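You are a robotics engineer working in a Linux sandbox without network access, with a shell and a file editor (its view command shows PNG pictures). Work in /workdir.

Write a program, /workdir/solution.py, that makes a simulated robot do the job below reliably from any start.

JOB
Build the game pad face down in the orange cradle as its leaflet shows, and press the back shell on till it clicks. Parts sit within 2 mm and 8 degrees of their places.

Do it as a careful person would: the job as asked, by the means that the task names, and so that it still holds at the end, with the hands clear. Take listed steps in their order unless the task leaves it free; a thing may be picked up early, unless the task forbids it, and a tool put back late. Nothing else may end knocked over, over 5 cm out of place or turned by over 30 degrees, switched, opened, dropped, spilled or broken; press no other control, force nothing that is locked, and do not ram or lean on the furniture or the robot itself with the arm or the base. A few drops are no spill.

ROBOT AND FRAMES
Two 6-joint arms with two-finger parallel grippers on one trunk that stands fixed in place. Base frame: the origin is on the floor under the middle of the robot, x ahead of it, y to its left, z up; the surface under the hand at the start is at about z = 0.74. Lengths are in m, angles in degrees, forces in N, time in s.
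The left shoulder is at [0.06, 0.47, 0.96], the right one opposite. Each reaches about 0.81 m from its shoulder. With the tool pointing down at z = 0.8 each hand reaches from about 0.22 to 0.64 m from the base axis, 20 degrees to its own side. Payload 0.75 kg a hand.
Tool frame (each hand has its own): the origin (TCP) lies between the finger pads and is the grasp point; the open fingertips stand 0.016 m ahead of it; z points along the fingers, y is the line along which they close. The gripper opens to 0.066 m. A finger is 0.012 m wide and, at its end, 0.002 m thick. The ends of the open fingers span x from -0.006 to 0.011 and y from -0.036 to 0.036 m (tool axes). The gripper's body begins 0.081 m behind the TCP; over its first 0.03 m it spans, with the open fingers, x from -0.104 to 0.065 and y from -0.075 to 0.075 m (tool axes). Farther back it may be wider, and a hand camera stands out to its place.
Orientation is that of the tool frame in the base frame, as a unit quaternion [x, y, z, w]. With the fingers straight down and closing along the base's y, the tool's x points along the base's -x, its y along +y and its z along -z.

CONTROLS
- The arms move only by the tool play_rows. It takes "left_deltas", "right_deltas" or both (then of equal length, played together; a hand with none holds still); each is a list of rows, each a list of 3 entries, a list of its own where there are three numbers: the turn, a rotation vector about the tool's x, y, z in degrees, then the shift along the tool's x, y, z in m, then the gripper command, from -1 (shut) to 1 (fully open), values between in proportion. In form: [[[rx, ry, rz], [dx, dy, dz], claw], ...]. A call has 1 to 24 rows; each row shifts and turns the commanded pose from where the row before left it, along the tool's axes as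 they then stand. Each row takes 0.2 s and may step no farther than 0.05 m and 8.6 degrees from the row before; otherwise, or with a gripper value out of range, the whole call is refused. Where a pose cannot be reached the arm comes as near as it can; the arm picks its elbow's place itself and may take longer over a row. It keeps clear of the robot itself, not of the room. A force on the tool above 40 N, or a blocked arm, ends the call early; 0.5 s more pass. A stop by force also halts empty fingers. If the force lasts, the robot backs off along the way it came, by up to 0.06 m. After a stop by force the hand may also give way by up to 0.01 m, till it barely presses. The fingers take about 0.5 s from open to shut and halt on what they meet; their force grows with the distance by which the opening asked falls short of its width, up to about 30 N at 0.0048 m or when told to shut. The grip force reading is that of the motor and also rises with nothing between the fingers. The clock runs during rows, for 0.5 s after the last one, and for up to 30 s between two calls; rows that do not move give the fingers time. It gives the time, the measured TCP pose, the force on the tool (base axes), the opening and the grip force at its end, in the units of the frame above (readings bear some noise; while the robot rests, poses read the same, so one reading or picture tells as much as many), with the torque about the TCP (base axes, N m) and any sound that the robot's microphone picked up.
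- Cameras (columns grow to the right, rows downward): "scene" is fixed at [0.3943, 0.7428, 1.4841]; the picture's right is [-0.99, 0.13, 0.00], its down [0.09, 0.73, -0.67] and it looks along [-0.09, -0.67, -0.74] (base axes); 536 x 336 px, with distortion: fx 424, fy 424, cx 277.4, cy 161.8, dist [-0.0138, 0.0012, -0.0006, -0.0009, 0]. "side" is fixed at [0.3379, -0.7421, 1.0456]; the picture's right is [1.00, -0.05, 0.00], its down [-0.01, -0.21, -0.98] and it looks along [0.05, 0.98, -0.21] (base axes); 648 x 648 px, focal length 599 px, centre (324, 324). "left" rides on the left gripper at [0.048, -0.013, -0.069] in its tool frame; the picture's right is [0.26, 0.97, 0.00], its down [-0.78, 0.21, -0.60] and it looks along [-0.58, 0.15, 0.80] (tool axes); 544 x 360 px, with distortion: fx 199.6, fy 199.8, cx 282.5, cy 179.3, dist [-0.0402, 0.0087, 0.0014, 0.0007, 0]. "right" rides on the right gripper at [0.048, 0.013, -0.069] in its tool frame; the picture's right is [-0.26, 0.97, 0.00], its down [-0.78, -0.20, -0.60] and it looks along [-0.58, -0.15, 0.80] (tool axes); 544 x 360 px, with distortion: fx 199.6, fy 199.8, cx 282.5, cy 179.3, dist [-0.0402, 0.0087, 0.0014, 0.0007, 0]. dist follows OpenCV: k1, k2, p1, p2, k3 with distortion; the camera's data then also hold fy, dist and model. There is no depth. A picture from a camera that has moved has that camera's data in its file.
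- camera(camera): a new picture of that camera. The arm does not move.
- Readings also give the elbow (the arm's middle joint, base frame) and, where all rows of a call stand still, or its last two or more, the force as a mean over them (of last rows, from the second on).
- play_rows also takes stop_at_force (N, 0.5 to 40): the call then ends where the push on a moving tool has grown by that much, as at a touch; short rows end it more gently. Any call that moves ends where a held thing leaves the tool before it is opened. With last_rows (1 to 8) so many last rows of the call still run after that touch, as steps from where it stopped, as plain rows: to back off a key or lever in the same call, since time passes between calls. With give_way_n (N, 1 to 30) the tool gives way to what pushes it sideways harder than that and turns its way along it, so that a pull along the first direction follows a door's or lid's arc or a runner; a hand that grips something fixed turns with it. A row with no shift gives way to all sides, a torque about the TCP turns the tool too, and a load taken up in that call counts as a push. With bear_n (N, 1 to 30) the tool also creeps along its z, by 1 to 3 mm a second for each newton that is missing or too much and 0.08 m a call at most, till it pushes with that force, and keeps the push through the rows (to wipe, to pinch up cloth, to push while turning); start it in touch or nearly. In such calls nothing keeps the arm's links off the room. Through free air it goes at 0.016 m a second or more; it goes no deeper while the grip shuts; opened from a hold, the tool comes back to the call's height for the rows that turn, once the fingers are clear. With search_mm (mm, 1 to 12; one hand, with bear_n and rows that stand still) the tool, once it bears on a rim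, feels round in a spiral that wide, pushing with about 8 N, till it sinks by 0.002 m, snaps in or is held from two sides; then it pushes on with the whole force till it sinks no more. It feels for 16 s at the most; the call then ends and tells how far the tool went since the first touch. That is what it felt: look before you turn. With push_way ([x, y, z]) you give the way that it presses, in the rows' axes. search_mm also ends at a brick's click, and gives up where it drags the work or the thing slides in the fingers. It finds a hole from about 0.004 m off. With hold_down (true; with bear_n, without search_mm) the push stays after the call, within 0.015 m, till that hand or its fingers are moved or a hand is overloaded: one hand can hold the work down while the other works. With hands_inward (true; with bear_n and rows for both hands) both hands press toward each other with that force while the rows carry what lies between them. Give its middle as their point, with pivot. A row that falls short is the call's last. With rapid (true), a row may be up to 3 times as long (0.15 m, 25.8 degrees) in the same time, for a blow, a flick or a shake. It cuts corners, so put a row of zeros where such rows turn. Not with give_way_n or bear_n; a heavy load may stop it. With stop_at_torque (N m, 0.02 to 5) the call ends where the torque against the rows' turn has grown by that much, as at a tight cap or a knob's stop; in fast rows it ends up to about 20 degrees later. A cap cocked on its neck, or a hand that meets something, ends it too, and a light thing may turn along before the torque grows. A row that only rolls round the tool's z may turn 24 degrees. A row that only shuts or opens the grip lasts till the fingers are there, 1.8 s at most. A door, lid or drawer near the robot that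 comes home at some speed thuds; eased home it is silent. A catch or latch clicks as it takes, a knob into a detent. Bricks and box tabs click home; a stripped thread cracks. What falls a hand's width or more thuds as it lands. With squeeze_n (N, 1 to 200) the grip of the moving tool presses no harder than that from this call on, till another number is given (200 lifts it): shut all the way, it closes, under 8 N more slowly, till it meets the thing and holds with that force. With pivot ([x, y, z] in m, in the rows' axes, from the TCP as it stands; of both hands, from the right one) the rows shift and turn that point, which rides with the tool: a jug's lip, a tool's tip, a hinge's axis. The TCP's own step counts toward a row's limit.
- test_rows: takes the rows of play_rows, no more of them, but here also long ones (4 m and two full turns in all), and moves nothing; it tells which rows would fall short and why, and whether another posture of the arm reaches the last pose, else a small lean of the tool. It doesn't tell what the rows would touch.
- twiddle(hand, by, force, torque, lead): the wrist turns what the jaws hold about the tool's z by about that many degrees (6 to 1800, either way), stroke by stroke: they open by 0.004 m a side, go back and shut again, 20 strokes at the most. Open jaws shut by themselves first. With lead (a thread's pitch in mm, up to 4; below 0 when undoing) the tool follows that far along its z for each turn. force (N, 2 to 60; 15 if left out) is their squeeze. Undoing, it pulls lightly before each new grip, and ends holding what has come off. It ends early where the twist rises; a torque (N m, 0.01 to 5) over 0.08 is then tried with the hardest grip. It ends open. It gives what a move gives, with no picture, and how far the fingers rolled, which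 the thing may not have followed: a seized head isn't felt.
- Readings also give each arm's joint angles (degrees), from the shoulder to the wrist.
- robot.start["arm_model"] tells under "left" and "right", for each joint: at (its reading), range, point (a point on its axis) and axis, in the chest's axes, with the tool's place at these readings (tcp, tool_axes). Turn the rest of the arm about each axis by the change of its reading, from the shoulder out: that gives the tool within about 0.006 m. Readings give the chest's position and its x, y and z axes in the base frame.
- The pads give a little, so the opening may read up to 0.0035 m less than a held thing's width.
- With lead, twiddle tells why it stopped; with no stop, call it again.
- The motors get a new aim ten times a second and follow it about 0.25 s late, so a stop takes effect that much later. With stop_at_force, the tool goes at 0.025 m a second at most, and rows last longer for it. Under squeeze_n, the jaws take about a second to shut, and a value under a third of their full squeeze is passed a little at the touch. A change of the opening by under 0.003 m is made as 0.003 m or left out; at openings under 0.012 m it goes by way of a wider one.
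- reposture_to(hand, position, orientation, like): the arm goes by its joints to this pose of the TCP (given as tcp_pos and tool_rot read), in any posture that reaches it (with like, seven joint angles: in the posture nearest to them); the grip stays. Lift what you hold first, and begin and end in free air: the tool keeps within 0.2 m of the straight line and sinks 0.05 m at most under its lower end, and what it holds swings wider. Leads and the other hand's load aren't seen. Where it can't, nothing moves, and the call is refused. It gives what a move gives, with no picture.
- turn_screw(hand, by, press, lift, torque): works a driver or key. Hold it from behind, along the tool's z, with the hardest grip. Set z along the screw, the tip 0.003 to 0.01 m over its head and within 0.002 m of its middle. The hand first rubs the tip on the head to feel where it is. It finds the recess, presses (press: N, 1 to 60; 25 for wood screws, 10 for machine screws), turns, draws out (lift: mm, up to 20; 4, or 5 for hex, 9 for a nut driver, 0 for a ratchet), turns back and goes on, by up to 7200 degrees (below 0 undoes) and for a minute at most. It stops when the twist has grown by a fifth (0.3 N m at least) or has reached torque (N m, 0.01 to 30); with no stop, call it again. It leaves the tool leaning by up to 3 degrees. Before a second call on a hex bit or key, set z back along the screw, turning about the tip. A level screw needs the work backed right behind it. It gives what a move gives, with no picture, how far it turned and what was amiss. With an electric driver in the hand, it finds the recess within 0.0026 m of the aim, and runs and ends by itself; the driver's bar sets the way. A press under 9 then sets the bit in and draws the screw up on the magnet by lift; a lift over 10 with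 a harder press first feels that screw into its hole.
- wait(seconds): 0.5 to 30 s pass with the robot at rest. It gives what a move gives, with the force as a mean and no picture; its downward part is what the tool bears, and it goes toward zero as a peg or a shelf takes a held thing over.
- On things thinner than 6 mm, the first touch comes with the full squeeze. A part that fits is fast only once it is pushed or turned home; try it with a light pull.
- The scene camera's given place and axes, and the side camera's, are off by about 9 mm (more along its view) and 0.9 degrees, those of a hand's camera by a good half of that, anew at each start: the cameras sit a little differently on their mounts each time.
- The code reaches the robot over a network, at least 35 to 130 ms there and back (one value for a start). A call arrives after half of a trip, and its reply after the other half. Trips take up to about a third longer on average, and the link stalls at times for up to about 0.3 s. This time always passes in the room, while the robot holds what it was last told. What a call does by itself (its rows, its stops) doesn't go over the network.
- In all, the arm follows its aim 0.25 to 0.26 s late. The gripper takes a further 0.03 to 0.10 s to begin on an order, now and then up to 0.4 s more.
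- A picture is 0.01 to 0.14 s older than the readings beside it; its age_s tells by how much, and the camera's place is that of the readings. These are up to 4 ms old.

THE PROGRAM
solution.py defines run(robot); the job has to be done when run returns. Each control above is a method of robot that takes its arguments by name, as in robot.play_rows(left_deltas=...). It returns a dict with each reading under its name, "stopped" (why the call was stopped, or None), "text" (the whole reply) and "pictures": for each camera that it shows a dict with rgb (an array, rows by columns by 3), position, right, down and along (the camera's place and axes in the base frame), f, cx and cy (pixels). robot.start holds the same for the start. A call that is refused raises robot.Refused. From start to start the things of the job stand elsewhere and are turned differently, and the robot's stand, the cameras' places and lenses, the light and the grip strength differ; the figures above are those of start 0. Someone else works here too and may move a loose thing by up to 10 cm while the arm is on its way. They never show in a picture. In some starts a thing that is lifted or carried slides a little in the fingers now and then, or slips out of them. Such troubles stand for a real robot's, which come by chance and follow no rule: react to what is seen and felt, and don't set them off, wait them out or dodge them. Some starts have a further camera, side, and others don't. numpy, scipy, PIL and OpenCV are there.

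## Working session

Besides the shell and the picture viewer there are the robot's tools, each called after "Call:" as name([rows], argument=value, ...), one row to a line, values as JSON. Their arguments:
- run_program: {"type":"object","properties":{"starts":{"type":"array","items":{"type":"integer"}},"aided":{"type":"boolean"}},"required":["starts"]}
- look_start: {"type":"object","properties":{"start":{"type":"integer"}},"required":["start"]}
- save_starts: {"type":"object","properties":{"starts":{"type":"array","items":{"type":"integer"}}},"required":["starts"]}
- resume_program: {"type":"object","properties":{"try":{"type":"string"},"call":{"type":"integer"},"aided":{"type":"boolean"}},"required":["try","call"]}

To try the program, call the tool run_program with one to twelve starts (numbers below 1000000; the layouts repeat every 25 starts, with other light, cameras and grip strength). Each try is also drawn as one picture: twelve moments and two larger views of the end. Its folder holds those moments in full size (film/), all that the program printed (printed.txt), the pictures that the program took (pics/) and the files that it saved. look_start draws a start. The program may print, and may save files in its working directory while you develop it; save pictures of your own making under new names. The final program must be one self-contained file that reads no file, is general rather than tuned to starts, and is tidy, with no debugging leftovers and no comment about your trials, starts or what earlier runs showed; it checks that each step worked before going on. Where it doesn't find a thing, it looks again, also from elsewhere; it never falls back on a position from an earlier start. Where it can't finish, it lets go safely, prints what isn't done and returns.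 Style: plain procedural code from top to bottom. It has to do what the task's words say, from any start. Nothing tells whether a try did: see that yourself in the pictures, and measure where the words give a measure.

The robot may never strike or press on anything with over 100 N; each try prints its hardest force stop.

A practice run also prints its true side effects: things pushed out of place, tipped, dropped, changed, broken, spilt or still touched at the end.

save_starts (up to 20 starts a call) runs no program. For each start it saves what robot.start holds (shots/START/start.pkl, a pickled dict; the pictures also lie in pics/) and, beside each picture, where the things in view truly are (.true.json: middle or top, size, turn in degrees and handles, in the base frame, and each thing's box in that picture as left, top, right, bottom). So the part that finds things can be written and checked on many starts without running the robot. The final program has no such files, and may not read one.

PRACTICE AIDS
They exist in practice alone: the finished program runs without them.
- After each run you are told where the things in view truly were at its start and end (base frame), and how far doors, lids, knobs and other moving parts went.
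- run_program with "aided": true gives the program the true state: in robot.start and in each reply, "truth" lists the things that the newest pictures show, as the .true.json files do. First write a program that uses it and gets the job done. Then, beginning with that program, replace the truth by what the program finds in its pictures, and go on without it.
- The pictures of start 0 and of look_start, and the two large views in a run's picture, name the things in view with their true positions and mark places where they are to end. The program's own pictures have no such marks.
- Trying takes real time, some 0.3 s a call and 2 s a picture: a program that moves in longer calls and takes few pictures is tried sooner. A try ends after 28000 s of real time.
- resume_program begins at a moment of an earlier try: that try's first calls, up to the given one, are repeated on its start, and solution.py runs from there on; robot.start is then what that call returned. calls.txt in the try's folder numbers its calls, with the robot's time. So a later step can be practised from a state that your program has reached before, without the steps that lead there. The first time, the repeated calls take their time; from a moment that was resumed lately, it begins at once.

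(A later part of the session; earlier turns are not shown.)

```bash
cd /workdir && cat src/f_seeing.py
```

```text
# ---------------------------------------------------------------- finding and following the parts in the pictures

MAP_CORNER, MAP_SIZE = np.array([0.04, -0.6]), np.array([800, 1200])
STUMP_HEIGHT = 0.008
FREE_MARGIN = 7
TARGET = 0
COST = attrgetter("cost")


def camera_pose(picture):
    left, _, right = np.linalg.svd(np.c_[picture["right"], picture["down"], picture["along"]])
    return make_pose(left @ right, picture["position"])


def calibrate_camera(arm, picture):
    """Learn from the open fingers how the camera sits on the hand, and from the mat how it sees colours."""
    view, mount = make_view(picture), inverse(forward(arm.hand, arm.q)) @ camera_pose(picture)
    mesh, doubt, fits = finger_mesh(arm.opening), adjoint(mount) @ variance(0.4, (4, 4, 8)) @ adjoint(mount).T, []
    for depth in np.arange(-15, 22, 3) * MM:
        pose = shift(0, 0, depth) @ inverse(mount)
        for reach in (60, 16):
            pose = best_shift(view, [(FINGERS, mesh, pose)], FINGERS, -UP, reach)[1]
        fits.append(fit_pose(view, [(FINGERS, mesh, pose)], FINGERS, -mount[2, :3], pose, inverse(mount), doubt,
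                             WIDE_SEARCH))
    fit = max(filter(None, fits), key=lambda fit: fit.quality)
    red, green, blue = view.image.transpose(2, 0, 1)
    mat = view.image[(green > 1.15 * red) & (green > 1.02 * blue) & (green > 60)]
    if fit.quality > arm.eye_quality and len(mat) > 10000:
        arm.eye, arm.eye_quality = fit.pose, fit.quality
        arm.gains = np.float32(PAINT["mat"] / np.median(mat, axis=0))
    note("eye", arm.hand, fit.share, fit.quality, arm.gains)  #dev


def tone(colours):
    """Colours on a scale on which light and shade count for little."""
    logs = np.log(np.maximum(np.float32(colours), 0) + 12)
    return logs - 0.75 * logs.mean(axis=-1, keepdims=True)


def unlike(view, paint):
    return np.linalg.norm(view.tones - tone(PAINT[paint]), axis=2)


def look(job, arm):
    """A new picture from a hand's camera."""
    picture = job.robot.camera(camera=arm.hand)["pictures"][arm.hand]
    if arm.eye_quality < 0.5 and arm.opening > 0.06 and not load_of(job, arm):
        calibrate_camera(arm, picture)
    view = make_view(picture)
    view.image *= arm.gains
    view.arm, view.fingers = arm, (FINGERS, finger_mesh(arm.opening), arm.eye)
    view.tones = tone(cv2.GaussianBlur(view.image, (0, 0), 1.2)[::FINE, ::FINE])
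    view.hidden = grow(render(view, [view.fingers], np.zeros(2), view.size, 1 / FINE).face > 0, 3)
    view.mat = (unlike(view, "mat") < 0.14) & ~view.hidden
    return view


def load_of(job, arm):
    return next((part for part in job.parts if part.parent is arm), None)


def world_in(view):
    """Pose of the base frame in the camera."""
    return view.arm.eye @ inverse(where(view.arm))


def on_map(view, mask, height):
    """Which cells of the map, taken at this height over the table, lie in a mask of the picture."""
    pose = world_in(view) @ shift(*MAP_CORNER, TABLE_Z + height)
    lens = np.array([[view.focal, 0, view.centre[0]], [0, view.focal, view.centre[1]], [0, 0, FINE]])
    to_picture = lens @ np.c_[pose[:3, 1] * MM, pose[:3, 0] * MM, pose[:3, 3]]
    steep = rays(view, FINE * np.indices(mask.shape)[::-1].transpose(1, 2, 0)) @ pose[:3, 2] < -0.45
    return cv2.warpPerspective(np.uint8(mask & steep), to_picture, tuple(MAP_SIZE[::-1]),
                               flags=cv2.WARP_INVERSE_MAP | cv2.INTER_NEAREST) > 0


def covered_by(view, parts, paints=PAINT):
    """The pixels that show these paints on these parts, as far as their places are known."""
    bodies = [(TARGET, part.mesh, world_in(view) @ where(part)) for part in parts if part.pose is not None]
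    drawing = render(view, bodies, np.zeros(2), view.size, 1 / FINE)
    wanted = np.array([paint in paints for paint in PAINT])[drawing.paint] & (drawing.owner == TARGET)
    return grow(wanted[drawing.face], 1)


def sample(view, pose, points):
    return cv2.remap(view.image, np.float32([project(view, apply(pose, points))]), None, cv2.INTER_LINEAR)[0]


def colour_at(view, part, outline, height):
    """The colour that a picture shows along an outline on a part, at this height (mm) in the part's frame."""
    return np.median(sample(view, world_in(view) @ where(part), at_height(outline, height) * MM), axis=0)


def shows_contacts(view, pad, pose):
    """Whether the picture is dark where a pad has its contacts, at this pose in the camera. Its back is plain."""
    contacts, ring = pad.mesh.middle[np.isclose(pad.mesh.middle[:, 2], pad.size[2])], at_height(circle(3), 0) * MM
    inner, outer = ([sample(view, pose, spot + size * ring).sum(axis=1) for spot in contacts] for size in (1, 4))
    return np.median(np.min(inner, axis=1)) < 0.68 * np.percentile(outer, 75)


def note_mat(job, view):
    """Mark on the map where a picture shows bare mat, and where it does so with a safe margin."""
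    bare = on_map(view, view.mat, 0)
    job.bare |= bare
    job.free |= ~grow(cv2.medianBlur(np.uint8(~bare), 3), FREE_MARGIN)


def note_stumps(job, view):
    """Mark on the map the rests and holders that a close picture shows."""
    strange = (view.tones[..., 1] - view.tones[..., 0] < 0.09) & ~view.hidden & ~grow(covered_by(view, job.parts), 1)
    job.stumps |= on_map(view, strange, STUMP_HEIGHT - MM)
    job.stumps &= ~on_map(view, view.mat, MM)
    note_mat(job, view)


def shape_of(part):
    """A part's mesh as it is now: between the fingers a key is in the shade, and a rubber pad is squashed."""
    mesh, held = SimpleNamespace(**vars(part.mesh)), part.parent is not None and part.parent.kind == "arm"
    if held and part.kind == "key":
        mesh.light = 0.0
    if held and part.kind == "pad":
        across = np.abs(part.pose[1, :3]).argmax()
        squash = max(0, 1 - (part.parent.opening + 0.8 * MM) / part.size[across])
        scale = 1 + squash * np.where(np.arange(3) == across, -1, 0.4)
        mesh.start, mesh.end, mesh.middle = mesh.start * scale, mesh.end * scale, mesh.middle * scale
    return mesh


def scenery(job, view, part, pose):
    """The bodies to draw for a part at this pose in the camera: itself, the fingers and its neighbours."""
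    def cone(thing, at):
        distance = norm(at[:3, 3])
        return at[:3, 3] / distance, np.arcsin(min(1, (norm(thing.size) / 2 + 0.012) / distance))

    bodies, camera = [(TARGET, shape_of(part), pose), view.fingers], world_in(view)
    axis, width = cone(part, pose)
    for other in job.parts:
        if other is not part and other.pose is not None:
            at = camera @ where(other)
            other_axis, other_width = cone(other, at)
            if axis @ other_axis > np.cos(width + other_width):
                bodies.append((TARGET + 1, other.mesh, at))
    return bodies


def believable(fit, share):
    """Whether about this share of a fit's edges is in the picture, in the right colours. Of many, fewer will do."""
    return (fit is not None and fit.share > share - min(fit.count / 4000, 0.15) and fit.count >= 10
            and fit.support.min() > share - 0.4 and fit.tint < 0.06)


def refit(view, bodies, fit, prior, doubt):
    """Where the picture doesn't bear out a fit's turn or place, try again from either side of it."""
    start, length = fit.pose, np.ptp(bodies[0][1].start[:, 0])
    strides = np.diag([0, 0, 0.01 / length, 0.003 + 0.06 * length, 0.004, 0])[2:5]
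    for axis, step in product(np.argsort(fit.support), (1, -1, 2, -2)):
        if fit.share > 0.25 and fit.count > 40 and fit.support[axis] < 0.5:
            guess = start @ from_twist(step * strides[axis])
            other = fit_pose(view, bodies, TARGET, world_in(view)[:3, 2], guess, prior, doubt, WIDE_SEARCH)
            fit = other if other and other.quality > fit.quality else fit
    return fit


def take_in(job, view, part, fit):
    """Correct the filter by a fit. Blur distorts a small thing, so its distance and its turn count for less."""
    pose, matrix = relative(job, view.arm, part)
    surprise, middle = to_twist(inverse(view.arm.eye @ pose) @ fit.pose), shift(0, 0, part.size[2] / 2)
    sight = inverse(fit.pose @ middle)[:3, 3]
    pixels = part.size.max() * view.focal / norm(sight)
    blur = 1.2 / pixels + (13 / pixels) ** 2
    noise = variance(0.05 + 35 * blur, 0.7 * norm(sight))
    noise[3:, 3:] += np.outer(sight, sight) * blur ** 2
    correct(job, matrix, fit.information, fit.information @ surprise + fit.pull,
            adjoint(middle) @ noise @ adjoint(middle).T)


def track(job, view, part, share=0.62, quality=0.0):
    """Fit a part near where it is expected, and correct the filter by it. False if it isn't seen there."""
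    pose, matrix = relative(job, view.arm, part)
    pose, up = view.arm.eye @ pose, world_in(view)[:3, 2]
    if pose[2, 3] < 0.02:
        return False
    doubt = 4 * matrix @ job.doubt @ matrix.T + variance(0.5, 0.5)
    bodies = scenery(job, view, part, pose)
    reach = np.clip(np.sqrt(np.trace(doubt[3:, 3:])) * view.focal / pose[2, 3], 8, 80)
    fit = fit_pose(view, bodies, TARGET, up, pose, pose, doubt, CLOSE_SEARCH) if reach < 14 else None
    if not believable(fit, 0.85):
        guess = best_shift(view, bodies, TARGET, up, reach)[1]
        wide = fit_pose(view, bodies, TARGET, up, guess, pose, doubt, WIDE_SEARCH)
        fit = max(filter(None, (fit, wide)), key=lambda fit: fit.quality, default=None)
        fit = fit and refit(view, bodies, fit, pose, doubt)
    note_fit("track", job, view, part, fit, pose)  #dev
    if not believable(fit, share) or fit.quality < quality:
        return False
    surprise = to_twist(inverse(pose) @ fit.pose)
    if surprise @ np.linalg.solve(doubt, surprise) > 12:
        return False
    take_in(job, view, part, fit)
    return True


def middle_of(part):
    return apply(where(part), part.size * UP / 2)


def spot_under(part):
    return shift(*middle_of(part)[:2], TABLE_Z) @ rot("z", yaw_of(where(part)))


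def lose(job, part):
    """The part is not where it was thought to be. Once touched, it may lie any way round, and on other things."""
    part.missed.append(spot_under(part))
    part.sure, part.done, part.upset = False, False, part.touched
    suppose(job, part, None, 0)


def often_missed(part, spot):
    return sum(apart(spot, place) < 0.02 for place in part.missed) >= 3


def patches(job, view, part):
    """Patches of a part's colour and about its size, the likeliest first, as poses on the table under them."""
    distance, colour, heights = unlike(view, part.paint), tone(PAINT[part.paint]), height_map(job, part)
    others = [other for other in job.parts if other is not part]
    alike = [paint for paint in PAINT if not part.upset or norm(tone(PAINT[paint]) - colour) < 0.3]
    mask = (distance < unlike(view, "mat")) & (distance < 0.2 + 0.4 * norm(colour - colour.mean())) & ~view.hidden
    camera, familiar, found = inverse(world_in(view)), view.mat | covered_by(view, others), []
    span = int((part.size[1] + 0.02) * view.focal / FINE / (camera[2, 3] - TABLE_Z))
    mask &= ~grow(~grow(familiar | view.hidden, span), span + 1) & ~covered_by(view, others, alike)
    _, labels, stats, _ = cv2.connectedComponentsWithStats(np.uint8(mask))
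    for label in 1 + np.flatnonzero(stats[1:, cv2.CC_STAT_AREA] >= 10):
        blob = labels == label
        ways = rays(view, FINE * np.argwhere(blob)[:, ::-1]) @ camera[:3, :3].T
        if ways[:, 2].max() > -0.15:
            continue
        for level in TABLE_Z + np.array([0.026, 0.018, 0.01]):
            points = camera[:2, 3] + ways[:, :2] * (level - camera[2, 3]) / ways[:, 2:]
            if part.upset and np.median(heights[cells(points)]) > level - 0.01:
                break
        (x, y), sides, angle = cv2.minAreaRect(np.float32(points))
        misfit = norm(np.log((np.sort(sides) + 0.004) / (np.sort(part.size[:2]) + 0.004)))
        if misfit < 0.7 and 0.17 < x < 0.76 and abs(y) < 0.52:
            rim = grow(blob, 5) & ~grow(blob, 2) & ~view.hidden
            surround = familiar[rim].sum() / (rim.sum() + 1)
            if surround > 0.3:
                pose = shift(x, y, TABLE_Z) @ rot("z", angle + 90 * (sides[1] > sides[0]))
                found.append((misfit + 3 * np.median(distance[blob]) - surround, pose))
    return [pose for _, pose in sorted(found, key=lambda entry: entry[0])]


def laid_down(part, turn):
    """The pose, over a spot, of a part that lies there turned like this."""
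    return shift(*-apply(turn, part.size * UP / 2)[:2], -apply(turn, part.mesh.start)[:, 2].min()) @ turn


def resting_poses(part, rise):
    """The ways a part may lie on something this high at a spot, and the doubt about them in the spot's axes."""
    period = 360 // part.turns
    uneven = rise > MM or part.kind in ("pad", "board") or part.upset and part.kind != "key"
    doubt = variance((8, 8, 15), (15, 15, 4)) if uneven else variance((0.05, 0.05, 15), (15, 15, 0.05))
    if part.kind == "key":
        turns = [rot("z", turn) for turn in range(0, period, 15)]
        if part.upset:
            turns += [turn @ rot("x", 180) for turn in turns]
            turns += [rot("z", turn) @ rot(axis, 80) for turn in range(0, 360, 20) for axis in "xy"[:1 + period // 180]]
        return [laid_down(part, turn) for turn in turns if not uneven], doubt
    turns = [base + extra for base in range(0, period, 90 if part.kind == "pad" else 180) for extra in (-7, 0, 7)]
    leans = [("x", 0)] + [("x", 16), ("x", -16)] * int(uneven) + [("y", 16), ("y", -16)] * (part.kind == "pad")
    raised = shift(0, 0, max(rise, 0.006 * uneven))
    return [raised @ rot("z", turn) @ rot(*lean) for turn in turns for lean in leans], doubt


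def share_for(part):
    """The share of its edges by which a part is recognised: less, the more often it was missed."""
    return max(0.56, 0.7 - 0.08 * (part.kind == "board") - 0.04 * len(part.missed))


def recognise(job, view, part, spot, reach=0.008):
    """Try each way the part may lie near a spot on the table, and adopt the best if the picture bears it out."""
    camera, hand = world_in(view), sensitivity(job, view.arm)
    up, depth, others = camera[:3, 2], (camera @ spot)[2, 3], scenery(job, view, part, camera @ spot)[1:]
    if depth < 0.03:
        return False
    rise = np.percentile(height_map(job, part)[cells(apply(spot, part.mesh.start))], 70) - TABLE_Z if part.upset else 0
    (restings, spot_doubt), guesses, fits = resting_poses(part, rise), [], []

    def attempt(pose, doubt, fit=None):
        bodies, sway = [(TARGET, part.mesh, pose)] + others, adjoint(inverse(pose) @ view.arm.eye) @ hand
        seen_doubt = doubt + sway @ job.doubt @ sway.T
        fit = (refit(view, bodies, fit, pose, seen_doubt) if fit
               else fit_pose(view, bodies, TARGET, up, pose, pose, seen_doubt, WIDE_SEARCH))
        note_fit("recognise", job, view, part, fit, pose)  #dev
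        if fit and fit.tint < 0.06 and fit.count > part.upset * min(part.size[0] * view.focal / depth, 60):
            fits.append((pose, doubt, fit, seen_doubt))
            fits.sort(key=lambda entry: -entry[2].quality)

    for resting in restings:
        bodies, turn = [(TARGET, part.mesh, camera @ spot @ resting)] + others, adjoint(inverse(resting))
        guesses.append((*best_shift(view, bodies, TARGET, up, (reach + 0.15 * part.size[0]) * view.focal / depth),
                        turn @ spot_doubt @ turn.T))
    for _, pose, doubt in sorted(guesses, key=lambda guess: -guess[0])[:8 if part.upset else 3]:
        attempt(pose, doubt)
    if fits and part.turns == 1:
        attempt(fits[0][2].pose @ rot("z", 180), fits[0][1])
    if not fits or fits[0][2].share < 0.4:
        return False
    attempt(*fits[0][:3])
    face_down = part.kind == "pad" and part.upset and not shows_contacts(view, part, fits[0][2].pose)
    if face_down:
        back, doubt, fits[:] = fits[0][2].pose @ shift(0, 0, 2 * MM), fits[0][1], []
        for axis in "xy":
            attempt(back @ rot(axis, 180), doubt)
    if not fits or not believable(fits[0][2], share_for(part) + 0.28 * face_down):
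        return False
    pose, doubt, fit, seen_doubt = fits[0]
    surprise = to_twist(inverse(pose) @ fit.pose)
    expected = surprise @ np.linalg.solve(seen_doubt, surprise) < 20
    suppose(job, part, inverse(camera) @ pose, doubt if expected else variance(10, 10))
    take_in(job, view, part, fit)
    part.sure = norm(fit.pose[:3, 3]) < 0.19
    return True


def discover(job, view, part):
    """Look for a part anywhere in a picture, except where it was often sought in vain."""
    spots = [spot for spot in patches(job, view, part) if not often_missed(part, spot)][:3]
    found = any(recognise(job, view, part, spot) for spot in spots)
    part.sure, part.hints = False, [] if found else part.hints + spots
    return found


# ---------------------------------------------------------------- finding a key that has fallen among other parts

def mismatch(tones, colours):
    miss = tones - tone(colours)
    return np.linalg.norm(miss - 0.5 * miss.mean(axis=-1, keepdims=True), axis=-1)


def agreement(shot, window, drawn):
    """For each pixel of a window, how well the edges and colours of a drawing agree with the picture."""
    edges, miss = edge_field(2 * drawn), mismatch(shot.tones[window], cv2.GaussianBlur(drawn, (0, 0), 0.9))
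    return np.sum(edges * (2 * shot.edges[window] - edges), axis=2) - 2 * np.minimum(miss, 0.8)


def make_shot(job, view, key):
    """A picture, a drawing of all that is known in it, and where it shows a key's colour instead."""
    camera = world_in(view)
    known = [(TARGET, part.mesh, camera @ where(part)) for part in job.parts if part.pose is not None]
    drawing = render(view, known + [view.fingers], np.full(2, -0.5), view.size, 1 / FINE)
    ground, own = shade(drawing, camera[:3, 2])[drawing.face], mismatch(view.tones, 0.8 * np.array(PAINT[key.paint]))
    trace = (own < np.minimum(mismatch(view.tones, cv2.GaussianBlur(ground, (0, 0), 0.9)) - 0.05, 0.3)) & ~view.hidden
    shot = SimpleNamespace(focal=view.focal / FINE, centre=view.centre / FINE, size=view.size // FINE, camera=camera,
                           tones=view.tones, edges=edge_field(2 * view.image[::FINE, ::FINE]), ground=ground,
                           near=drawing.near, trace=cv2.GaussianBlur(np.float32(trace), (0, 0), 400 * key.size[0]))
    shot.without = agreement(shot, np.s_[:], ground)
    return shot


def gain_from(shot, key, pose):
    """How much better the drawing agrees with the picture if it has a key at this pose."""
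    bodies = [(TARGET, key.mesh, shot.camera @ pose)]
    frame = window_for(shot, bodies, TARGET, 6)
    if frame is None:
        return 0.0
    drawing, window = render(shot, bodies, *frame), tuple(map(slice, frame[0], frame[0] + frame[1]))[::-1]
    in_front = (drawing.near > shot.near[window])[..., None]
    drawn = np.where(in_front, shade(drawing, shot.camera[:3, 2])[drawing.face], shot.ground[window])
    return np.sum(agreement(shot, window, drawn) - shot.without[window])


def locate(job, key, shots, spot):
    """Seek the pose, on or against the other parts, at which a key best explains pictures from several sides."""
    heights, dice, centred = height_map(job), np.random.default_rng(key.tries), shift(*-key.size * UP / 2)
    under, beside = -widened(-heights, 1), widened(heights, 6)
    places = np.mgrid[-100:101:2, -100:101:2, 5:38:2].reshape(3, 101 * 101, -1).T * MM + spot[:3, 3]
    votes = sum(cv2.remap(shot.trace, np.float32(project(shot, apply(shot.camera, places))), None, cv2.INTER_LINEAR)
                ** 0.5 for shot in shots) * (widened(heights, 12)[cells(places[0])] > TABLE_Z + MM)

    def rated(pose):
        points = apply(pose @ centred, key.mesh.start)
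        unrest = max(0, -clearance(under, points)) + max(0, clearance(beside, points) - MM)
        gain = sum(gain_from(shot, key, pose @ centred) for shot in shots)
        return SimpleNamespace(pose=pose, cost=25 * unrest / MM - gain)

    def jogged(guess, stride):
        return min(guess, rated(guess.pose @ from_twist(stride * dice.normal(0, twist_scale(14, 1.8)))), key=COST)

    if votes.max() < 1.4:
        return False
    middle, finds = places.reshape(-1, 3)[votes.argmax()], []
    turns = np.array(sorted(Rotation.random(300, dice).as_matrix(), key=lambda turn: turn[2, 2]))
    for alike in np.split(turns, (50, 150, 250)):
        guesses = [rated(make_pose(turn, middle - 0.004 * max(turn[2, 2], 0) * UP)) for turn in alike]
        for stride in np.geomspace(1, 0.1, 110):
            guesses = [jogged(guess, stride) for guess in sorted(guesses, key=COST)[:int(10.1 * stride)]]
        finds += guesses
    best = min(finds, key=COST)
    note("LOCATE", key.name, votes.max(), [round(find.cost) for find in finds], "tilt", round(tilt_of(best.pose)), (inverse(where(job.shell)) @ best.pose)[:3, 3] * 1e3)  #dev
    key.sure = best.cost < -75 * key.size[0] / MM
    if key.sure:
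        suppose(job, key, inverse(where(job.shell)) @ best.pose @ centred, variance(3, 0.7), job.shell)
        attach(job, key, None)
    return key.sure
```

```bash
cd /workdir && cat src/i_job.py
```

```text
# ---------------------------------------------------------------- looking round

# Where a hand looks from: x, y toward its own side, z, and how far the tool leans back.
FIRST_ROUND = ((0.33, 0.15, 1.0, 15), (0.40, 0.2, 1.0, 12), (0.46, 0.15, 1.0, 2))
CLOSER_ROUND = ((0.52, 0.3, 0.94, -8), (0.40, 0.32, 0.93, 8), (0.28, 0.3, 0.93, 12), (0.27, 0.08, 0.92, 8),
                (0.35, 0.08, 0.92, 5), (0.42, 0.1, 0.92, 0), (0.5, 0.12, 0.92, -12))


def survey_pose(arm, x, y, z, lean):
    side = np.sign(SHOULDER[arm.hand][1])
    return shift(x, y * side, z) @ rot("y", lean) @ rot("z", -15 * side) @ DOWN


def survey_from(job, arm, spot):
    arm.claw = 1.0
    travel(job, arm, survey_pose(arm, *spot))
    view = look(job, arm)
    for part in sorted(job.parts, key=lambda part: (part.pose is None, -part.size.prod())):
        if part.pose is None:
            discover(job, view, part)
        elif not part.done:
            track(job, view, part)
    note_mat(job, view)


def look_at(job, arm, part):
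    """A picture of a loose part. One that was upset may lie in the assembly, so that is followed as well."""
    view = look(job, arm)
    if part.upset:
        track(job, view, base_of(job, part))
    return view


def seek_at(job, arm, part, spot):
    """Look for a part at and round a spot on the table, from one side after another."""
    waist, arm.claw, shots = joints_for(arm.hand, spot @ DOWN)[0], 1.0, []
    for turn, distance, slant in ((0, 0.19, 42), (80, 0.13, 28), (0, 0.13, 28), (-80, 0.13, 28)):
        like = shift(*spot[:2, 3], 0.88) @ rot("z", waist) @ rot("y", -12) @ rot("z", turn) @ DOWN
        travel(job, arm, side_view(job, arm, spot[:3, 3] + 0.02 * UP, like, distance, slant))
        view = look_at(job, arm, part)
        if discover(job, view, part) or recognise(job, view, part, spot, 0.025):
            part.sure = False
            return
        shots.append(make_shot(job, view, part))
    if part.kind == "key" and part.upset:
        locate(job, part, shots[1:], spot)


def search(job, part):
    """Look for a part where it was last seen, then over the whole table, then closely at patches of its colour."""
    arms = sorted(job.arms, key=lambda arm: arm.parked)
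    if part.pose is None and part.missed and not often_missed(part, part.missed[-1]):
        seek_at(job, arms[0], part, part.missed[-1])
    for spots, arm in product((FIRST_ROUND, CLOSER_ROUND), arms):
        for spot in spots:
            if part.pose is None:
                survey_from(job, arm, spot)
    hints = part.hints
    while part.pose is None and hints:
        spot = max(hints, key=lambda hint: sum(apart(hint, other) < 0.025 for other in hints))
        hints = [hint for hint in hints if apart(hint, spot) > 0.025]
        seek_at(job, job.arms[int(spot[1, 3] < 0)], part, spot)
    return part.pose is not None


def find(job, part):
    """Search for a part. If that is in vain, start afresh and allow that it was knocked over."""
    if search(job, part):
        return True
    part.touched, part.upset, part.missed, part.hints = True, True, part.missed[-1:], []
    return search(job, part)


def side_view(job, arm, middle, like, nearest=0.14, slant=42):
    """A tool pose, turned about like this one, from which the camera sees a point closely and aslant."""
    maps, points = obstacles(job, None), hand_points(WIDEST)
    fingers = apply(arm.eye, points)
    fingers /= np.linalg.norm(fingers, axis=1, keepdims=True)
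    distances, choices = nearest + np.array([0, 0.02, 0.04]), []
    for bearing, distance, tip in product(range(0, 360, 20), distances, (0, -15, 15, -30, 30)):
        axes, way = like @ rot("y", tip), (rot("z", bearing) @ rot("y", slant))[:3, 2]
        pose = make_pose((axes @ inverse(arm.eye))[:3, :3], middle + distance * way) @ arm.eye
        ray = apply(arm.eye @ inverse(pose), middle) / distance
        if abs(ray[0]) < ray[2] and -0.6 < ray[1] / ray[2] < 0.35 and np.max(fingers @ ray) < np.cos(np.radians(14)):
            behind = job.bare[cells(middle - np.outer(np.arange(5, 45) * MM, way))]
            choices.append((strain(arm, shift(0, 0, -0.022) @ pose, points, maps) + 25 * distance + abs(tip) / 50
                            + norm(ray[:2]) - 2 * behind.mean() + bad_luck(job, pose), pose))
    cost, pose = min(choices, key=lambda choice: choice[0], default=(np.inf, None))
    return pose if cost < np.inf else like


def inspect(job, arm, part):
    """Look closely at a loose part. If it isn't where it was, seek it in the rest of the picture."""
    view, spot = look_at(job, arm, part), spot_under(part)
    share = 0.45 if part.upset and part.kind == "key" else min(share_for(part), 0.62)
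    if not (part.sure and track(job, view, part, share) or recognise(job, view, part, spot)):
        part.sure = part.upset and not part.sure and track(job, view, part, share_for(part))
        if not part.sure:
            note("MOVED", part.name, truth_of(part))  #dev
            job.failed.append(where(arm))
            lose(job, part)
            discover(job, view, part)
    note_stumps(job, view)
    return part.pose is not None


# ---------------------------------------------------------------- picking up

def hover_over(job, part):
    """Bring a hand over a part, with the part in plain view there. Gives the plan for taking it, or None."""
    arm, job.stumps[:] = None, False
    for _ in range(6):
        plan = make_plan(job, part)
        if plan is None:
            lose(job, part)
            return None
        hover = where(part) @ plan.grasp @ shift(0, 0, -0.04)
        if (plan.arm is arm and part.sure and angle_between(hover, where(arm)) < 12
                and norm(hover[:3, 3] - where(arm)[:3, 3]) < 0.02 and arm.claw == claw_for(plan.opening)):
            return plan
        arm = plan.arm
        if not part.sure and (part.size[0] < 0.1 or part.missed):
            arm.claw = 1.0
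            travel(job, arm, side_view(job, arm, middle_of(part), hover))
        else:
            if arm.claw != claw_for(plan.opening):
                set_jaws(job, arm, plan.opening)
            if not travel(job, arm, hover):
                job.failed.append(where(part) @ plan.grasp)
        if not inspect(job, arm, part):
            return None
    return None


def close_on(job, plan, part):
    """Shut the fingers on a part. False, with the fingers open again, if they don't hold it."""
    arm = plan.arm
    set_jaws(job, arm, 0, part.squeeze)
    note("closed", arm.opening * 1e3, "of", plan.width * 1e3, "force", job.reply[arm.hand + "_gripper_force"], job.reply[arm.hand + "_contact_force"])  #dev
    arm.empty_at = min(0.004, plan.width / 5)
    if not max(plan.width - 0.0045, arm.empty_at) < arm.opening < plan.width + 0.002:
        set_jaws(job, arm, plan.opening)
        return False
    planned = inverse(plan.grasp)
    slip = to_twist(shift(*-FINGERTIP) @ relative(job, arm, part)[0] @ plan.grasp @ shift(*FINGERTIP))
    held = shift(*FINGERTIP) @ from_twist(slip * (1, 1, 0, 1, 0, 1)) @ shift(*-FINGERTIP) @ planned
    suppose(job, part, held, grip_doubt(held, (2, 2, 1.5), (0.7, 0.2, 0.6)), arm)
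    return True


def grip_doubt(held, degrees, millimetres):
    """Covariance of a held part's pose, from how it may turn and slide between the fingertips."""
    change = adjoint(inverse(held) @ shift(*FINGERTIP - (0, 0, 0.002)))
    return change @ variance(degrees, millimetres) @ change.T


def pick_up(job, plan, part):
    """Take hold of a part and lift it a little. False, with the hand drawn back, if that fails."""
    arm, goal = plan.arm, where(part) @ plan.grasp
    top = max(apply(where(part), part.mesh.start)[:, 2].max(), TABLE_Z + STUMP_HEIGHT)
    nudge(job, arm, goal @ shift(0, 0, (top + 0.005 - tip_height(goal)) / goal[2, 2]))
    if track(job, look_at(job, arm, part), part, 0.45):
        goal, place, part.touched = where(part) @ plan.grasp, footprint(job, part), True
        sunk = TABLE_Z + 0.003 - tip_height(goal, arm.opening)
        gauge = make_gauge(shift(*FINGERTIP), (0.8, 1.5, 1.5), (1.0, 0.8, 1.0) if part.kind == "key" else 1.3)
        if settle(job, arm, shift(0, 0, max(sunk, 0)) @ goal, gauge, 5):
            if sunk > 0:
                nudge(job, arm, goal, touching=True)
                note("tips over table", (tip_height(where(arm)) - TABLE_Z) * 1e3, "part", height_over(part, shift(0, 0, TABLE_Z)), tilt_of(where(part)))  #dev
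            if close_on(job, plan, part):
                job.free |= place
                part.missed.clear()
                nudge(job, arm, shift(0, 0, 0.012) @ where(arm))
                watch_load(job, arm, part)
                return True
    note("FAILED PICK")  #dev
    job.failed += [goal, goal @ shift(*2 * FINGERTIP[:2], 0) @ rot("z", 180)]
    nudge(job, arm, goal @ shift(0, 0, -0.03))
    part.sure = False
    return False


# ---------------------------------------------------------------- putting down

def watch_load(job, arm, part):
    """Look at the assembly and at how the held part sits in the fingers, where it may have slid."""
    view = look(job, arm)
    for mark in [other for other in job.parts if other.done and other.kind == "pad"] + [base_of(job, part)]:
        track(job, view, mark)
    loosen(job, part, grip_doubt(part.pose, (0.5, 1, 0.5), (0.15, 0.05, 0.15)))
    if not track(job, view, part):
        note("SLIPPED?", truth_of(part))  #dev
        slide = grip_doubt(part.pose, (2, 6, 2), (2, 0.2, 2))
        loosen(job, part, slide)
        if not track(job, view, part, 0.75, 0.42):
            loosen(job, part, -slide)


def tool_for(part, pose, height=0.0):
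    """The tool pose that holds a part so many millimetres over a pose."""
    return shift(0, 0, height * MM) @ pose @ inverse(part.pose)


def easiest_turn(job, arm, part, pose, limit):
    """Of the turns of a held part that look alike at this pose, the one of least strain; None if over the limit."""
    maps, points = obstacles(job, part), hand_points(min(arm.opening + LEAVING_GAPE, WIDEST))
    costs = []
    for turn in alike_turns(part):
        tool = tool_for(part, pose @ turn)
        cost = strain(arm, tool, points, maps)
        if cost < limit:
            costs.append((cost + bad_luck(job, tool) + 0.002 * norm(joints_for(arm.hand, tool) - arm.q), turn))
    return min(costs, key=lambda entry: entry[0], default=(0, None))[1]


def load_gauge(part, play, height):
    """Gauge for a held part: within play (mm) sideways at its ends, within height (mm), and about level."""
    half = part.size / 2 / MM
    tilts = np.minimum(np.degrees(1.2 / half[1::-1]), 2.5)
    return make_gauge(part.pose, np.r_[tilts, min(np.degrees(1.4 * play / half[0]), 4)], (play, play, height))


def lower(job, arm, part, aim):
    """Lower a held part step by step. True if it has gone into its guides, False if something holds it up."""
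    height = min(height_over(part, aim), part.gate + 0.5)
    while True:
        nudge(job, arm, tool_for(part, aim, max(height - 3, part.lowest)), touching=True)
        before, height = height, height_over(part, aim)
        note("   lower", to_twist(inverse(aim) @ where(part)) * _U, job.reply[arm.hand + "_contact_force"])  #dev
        if height < part.let_go + 0.5 or height > before - 1:
            return height < part.inside


def feel_gate(job, part, seat):
    """The held part has come to rest on its guides: that tells its height better than the pictures do."""
    pose, matrix = relative(job, base_of(job, part), part)
    matrix, miss = pose[2:3, :3] @ matrix[3:], seat[2, 3] + (part.gate - 0.2) * MM - pose[2, 3]
    if miss ** 2 < 9 * (matrix @ job.doubt @ matrix.T).item() + MM ** 2:
        information = np.eye(1) / (0.5 * MM) ** 2
        correct(job, matrix, information, information[0] * miss, 0)


def feed_in(job, arm, part, seat):
    """Line a held part up, lower it, and feel for its guides where it rests on them. True once it is in them."""
    base = base_of(job, part)
    settle(job, arm, tool_for(part, where(base) @ seat, part.gate + 3), load_gauge(part, 1.5 * part.play, 2), 3)
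    note("at gate", to_twist(inverse(where(base) @ seat) @ where(part)) * _U, truth_of(part))  #dev
    if lower(job, arm, part, where(base) @ seat):
        return True
    if part.kind == "key" or height_over(part, where(base) @ seat) > part.gate + 0.5:
        feel_gate(job, part, seat)
    aim, outward = where(base) @ seat, rot("z", arm.q[0])[:3, 0] * MM
    level = height_over(part, aim)
    for offset in (-0.7, -1.8, -0.5, 0.7, 1.9):
        rub(job, arm, tool_for(part, shift(*offset * outward) @ aim, level))
        note("   rub", to_twist(inverse(aim) @ where(part)) * _U, job.reply[arm.hand + "_contact_force"])  #dev
        if height_over(part, aim) < level - 0.8:
            if lower(job, arm, part, aim):
                return True
            level = height_over(part, aim)
    return False


def height_over(part, pose):
    return float(where(part)[2, 3] - pose[2, 3]) / MM


def let_go(job, arm, part, parent):
    """Open the fingers a little and draw the hand back. What stays caught on them is set back and freed."""
    attach(job, part, parent)
    low, opening = where(arm), arm.opening + LEAVING_GAPE + 0.5 * MM if arm.opening < 0.05 else WIDEST
    for _ in range(3):
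        set_jaws(job, arm, opening)
        if job.reply[arm.hand + "_gripper_force"] > 3.5:
            note("STILL SQUEEZING")  #dev
            set_jaws(job, arm, opening + 0.003)
        nudge(job, arm, shift(0, 0, 0.015) @ where(arm) @ shift(0, 0, -0.015))
        set_jaws(job, arm, WIDEST)
        if arm.opening > 0.05:
            return
        note("WEDGED", arm.opening)  #dev
        opening = arm.opening - 0.004
        nudge(job, arm, shift(0, 0, 0.003) @ low, touching=True)


def put_down(job, plan, part):
    """Set a held part down: at the planned spot, or at a free one near by, or else where it came from."""
    arm, spot = plan.arm, plan.start
    spots = sorted(free_spots(job, part, [yaw_of(where(part))]), key=lambda free: apart(free, where(part)))
    for choice in ([] if plan.spot is None else [plan.spot]) + spots[:200:10]:
        turn = easiest_turn(job, arm, part, choice, 25 if choice is plan.spot else 8)
        if turn is not None:
            spot = choice @ turn
            break
    travel(job, arm, tool_for(part, spot, 12))
    watch_load(job, arm, part)
    nudge(job, arm, tool_for(part, spot, -1), touching=True)
    note("put down at", height_over(part, spot), truth_of(part))  #dev
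    let_go(job, arm, part, None)
    part.sure = False


def put_in(job, plan, part):
    """Bring a held part into its seat and let go of it there. False, still holding it, if it won't go in."""
    arm, base = plan.arm, base_of(job, part)

    def seating_turn():
        return easiest_turn(job, arm, part, shift(0, 0, part.let_go * MM) @ where(base) @ part.seat, plan.strain + 8)

    turn = seating_turn()
    if turn is None:
        return False
    seat = part.seat @ turn
    if part.size[0] > 0.1:
        aside = where(base)[:3, 1] * -0.045 * np.sign(where(base)[0, 1])
        travel(job, arm, shift(*aside) @ tool_for(part, where(base) @ seat, part.gate + 30))
        watch_load(job, arm, part)
        nudge(job, arm, tool_for(part, where(base) @ seat, part.gate + 20))
    else:
        travel(job, arm, tool_for(part, where(base) @ seat, part.gate + 22))
        watch_load(job, arm, part)
    for twist in (0, 1, -1, 0):
        twisted = seat @ rot("z", twist * np.degrees(2.4 * part.play * MM / max(part.size[0], 0.03)))
        nudge(job, arm, tool_for(part, where(base) @ twisted, part.gate + 7))
        watch_load(job, arm, part)
        if angle_between(part.pose, inverse(plan.grasp)) > 6 and seating_turn() is None:
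            break
        entered = feed_in(job, arm, part, twisted)
        if base is job.shell:
            loosen(job, base, variance((0, 0, 0.3), (0.5, 0.5, 0)))
        if entered:
            let_go(job, arm, part, base)
            return True
        nudge(job, arm, shift(0, 0, 0.005) @ where(arm), touching=True)
        loosen(job, part, grip_doubt(part.pose, (0.5, 3, 0.5), (0.3, 0.05, 0.3)))
    job.failed.append(where(base) @ seat @ plan.grasp)
    return False


def seen_in_place(job, view, part):
    """Follow a part at its seat. A key needs more proof: its empty hole, or itself askew in it, looks much alike."""
    if part.kind == "key":
        top = colour_at(view, part, circle(5), part.size[2] / MM)
        return top.sum() > 0.33 * sum(PAINT[part.paint]) and track(job, view, part, 0.82)
    return track(job, view, part) and (part.kind != "pad" or shows_contacts(view, part, world_in(view) @ where(part)))


def check_seat(job, arm, part):
    """Look from the side at a part that was let go at its seat. It is done if it is seen lying in it."""
    base, seat, hand, part.done = base_of(job, part), part.seat, where(arm), False
    for turn in (0, -60 * np.sign(arm.q[5])):
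        top = apply(where(base) @ seat, part.size * UP)
        travel(job, arm, side_view(job, arm, top, hand @ rot("z", turn), 0.2 if part.kind == "lid" else 0.14))
        view = look(job, arm)
        for height in (0, part.gate / 2, part.gate):
            suppose(job, part, shift(0, 0, height * MM) @ seat, variance((2, 2, 2), (0.5, 0.5, 1.5)), base)
            if height == 0:
                base.sure = track(job, view, job.cradle if part.kind == "lid" else base)
            part.sure = seen_in_place(job, view, part)
            if part.sure:
                miss = to_twist(inverse(seat) @ part.pose)
                part.done = norm(miss[3:]) < 0.0016 and norm(miss[:2] * part.size[1::-1]) < 0.003
                note("RESULT", part.name, part.done, miss * _U, truth_of(part))  #dev
                break
        if part.done:
            return True
    print("The", part.name, "is not seen lying in its seat.")
    if not part.sure:
        note("RESULT", part.name, "unseen", truth_of(part))  #dev
        lose(job, part)
    return False


def touch_top(job, arm, part, x=0.0):
    """Set the shut fingers down on a part that lies in the assembly."""
    maps, points, top = obstacles(job, part), hand_points(0), apply(where(part), (x, 0, part.size[2]))
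    poses = [make_pose((rot("z", arm.q[0]) @ rot("y", -lean) @ rot("z", turn) @ DOWN)[:3, :3], top) @ shift(*-FINGERTIP)
             for lean in range(0, 40, 5) for turn in (0, 90, -90)]
    pose = min(poses, key=lambda pose: strain(arm, pose, points, maps) + (tilt_of(DOWN @ pose) / 25) ** 2)
    arm.claw = -1.0
    travel(job, arm, shift(0, 0, 0.025) @ pose)
    track(job, look(job, arm), part if part.kind == "lid" else job.shell)
    pose = shift(*apply(where(part), (x, 0, part.size[2])) - top) @ pose
    nudge(job, arm, shift(0, 0, pose[2, 3] + FINGERTIP @ pose[2, :3] - tip_height(pose)) @ pose, touching=True)


def press_home(job, arm, lid):
    """Press on the back shell, harder and harder, until it clicks."""
    for x in (0, -0.04, 0.04):
        touch_top(job, arm, lid, x)
        way = joint_slopes(arm, arm.q)[3:] @ pressing(arm)
        way /= norm(way)
        for force in (14, 20, 26, 32):
            play(job, arm, [arm.command] * 8, bear_n=float(-force * where(arm)[2, :3] @ way), push_way=way.tolist())
            arm.in_step = False
            note("PRESS", x, force, job.reply[arm.hand + "_contact_force"], apply(inverse(where(lid)) @ where(arm), FINGERTIP) * 1e3)  #dev
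            if "snap" in job.reply["text"] or "click" in job.reply["text"]:
                return True
    return False


def read_rings(job, arm):
    """Give each button the hole whose ring has its colour. False if no view shows all four rings."""
    for tried, like in enumerate([where(arm)] + [survey_pose(arm, *spot) for spot in CLOSER_ROUND[:-4:-1]]):
        travel(job, arm, side_view(job, arm, apply(where(job.shell), (-0.045, 0, 0.009)), like))
        view = look(job, arm)
        track(job, view, job.shell)
        rings = tone([colour_at(view, job.shell, circle(14.8, *hole), 9.1) for hole in BUTTON_HOLES])
        misfit, order = min((norm(rings - tone([PAINT[paint] for paint in paints])), paints)
                            for paints in permutations(BUTTON_COLOURS))
        note("RINGS", order, misfit, tried)  #dev
        if misfit < 1.1 + 0.2 * tried:
            job.shell.mesh = make_mesh(front_shell_faces(order))
            for part in job.parts:
                if part.name.endswith("button"):
                    part.seat[:2, 3] = np.array(BUTTON_HOLES[order.index(part.paint)]) * MM
            return True
    return False


# ---------------------------------------------------------------- the job

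MOST_TRIES = 20


def begin(robot):
    """Set up the two arms, the parts and the filter."""
    arms, parts = [], make_parts()
    for index, hand in enumerate(HANDS):
        reading = read_pose(robot.start, hand)
        arms.append(SimpleNamespace(
            kind="arm", hand=hand, slot=len(ARM_DOUBT) * index + np.arange(len(ARM_DOUBT)),
            errors=np.zeros(len(ARM_DOUBT)), q=joints_for(hand, reading), command=reading, in_step=False,
            parked=False, opening=robot.start[hand + "_gripper_width"], claw=1.0, empty_at=0.0, eye_quality=-1.0,
            lead=LEAD.copy(), lead_doubt=np.diag(LEAD_DOUBT.ravel() ** 2), learnt_at=np.zeros(6)))
        calibrate_camera(arms[-1], robot.start["pictures"][hand])
    for index, part in enumerate(parts):
        part.slot = 2 * len(ARM_DOUBT) + 6 * index + np.arange(6)
    return SimpleNamespace(robot=robot, reply=robot.start, arms=arms, parts=parts, cradle=parts[0],
                           shell=parts[1], bare=np.zeros(MAP_SIZE, bool), free=np.zeros(MAP_SIZE, bool),
                           stumps=np.zeros(MAP_SIZE, bool), failed=[], riders=[],
                           doubt=np.diag(np.r_[ARM_DOUBT, ARM_DOUBT, np.zeros(6 * len(parts))] ** 2))


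def move_part(job, plan, part):
    """Carry out one plan. True if the part was let go at its seat."""
    try:
        if not pick_up(job, plan, part):
            return False
        if plan.spot is None and put_in(job, plan, part):
            return True
        put_down(job, plan, part)
    except Dropped:
        print("The", part.name, "has slipped out of the fingers.")
        note("LOST", part.name, truth_of(part))  #dev
        let_go(job, plan.arm, part, None)
        if apart(where(part), where(base_of(job, part)) @ part.seat) < 0.004:
            return True
        lose(job, part)
    return False


def review(job, arm, latest):
    """Look over the assembly again. What has left its seat is no longer done, unless a lost part may hide it."""
    arm.claw = 1.0
    travel(job, arm, side_view(job, arm, middle_of(job.shell), survey_pose(arm, *FIRST_ROUND[-1]), 0.16))
    view, riders = look(job, arm), [part for part in job.parts if part.done and part.parent is job.shell]
    job.shell.sure = track(job, view, job.shell)
    unseen = [part for part in riders if not seen_in_place(job, view, part)]
    note("REVIEW", job.shell.sure, [part.name for part in unseen if lies_open(job, part)])  #dev
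    if job.shell.sure or check_seat(job, arm, job.shell):
        for part in unseen[::-1]:
            if latest.pose is not None and lies_open(job, part):
                check_seat(job, arm, part)
        return
    job.riders = riders + [latest] * (not latest.done and (latest.pose is None or latest.parent is job.shell))
    for part in job.riders:
        part.done = False
        suppose(job, part, None, 0)


def lies_open(job, part):
    return clearance(height_map(job, part), apply(where(part), [part.size * UP])) > -MM


def restore_riders(job):
    """The front shell is back in the cradle: until they are looked at, take the parts it held to be in it."""
    while job.riders:
        part = job.riders.pop()
        part.done = True
        suppose(job, part, part.seat, variance(1, 0.5), job.shell)


def advance(job, part):
    """One try at bringing a part into its seat, or to a spot from which it can get there."""
    plan = hover_over(job, part)
    if plan is None:
        return
    if not (move_part(job, plan, part) and check_seat(job, plan.arm, part)):
        if plan.spot is None and part.kind in ("key", "pad", "board"):
            review(job, plan.arm, part)
        return
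    job.failed.clear()
    if part.kind == "lid":
        part.done = press_home(job, plan.arm, part)
    elif part is job.shell and not job.riders:
        part.done = read_rings(job, plan.arm)
    elif part is job.shell or still_to_do(job)[0].kind in ("pad", "board"):
        restore_riders(job)
        review(job, plan.arm, part)


def look_round(job):
    """Get a first view of the table with both hands. False if the cradle can't be found."""
    for arm, spot in product(job.arms[::-1], FIRST_ROUND):
        survey_from(job, arm, spot)
    if not search(job, job.cradle):
        return False
    if yaw_of(job.cradle.pose) > 0:
        job.shell.seat = job.shell.seat @ rot("z", 180)
    return True


def still_to_do(job):
    return [part for part in job.parts if part is not job.cradle and not part.done]


def assemble(job):
    """Fit the parts in the leaflet's order, until all are in or one can't be found or fitted."""
    while still_to_do(job):
        part = still_to_do(job)[0]
        if not part.tries: checkpoint(job, part)  #dev
        part.tries += 1
        if part.tries > MOST_TRIES or not find(job, part):
            return
        advance(job, part)


def run(robot):
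    job = begin(robot)
    if look_round(job):
        assemble(job)
    for arm in job.arms:
        if not arm.parked:
            travel(job, arm, PARK[arm.hand])
    if still_to_do(job):
        print("The game pad is not finished. Not fitted:", ", ".join(part.name for part in still_to_do(job)))
    else:
        print("The game pad is built and its back shell has clicked home.")
```

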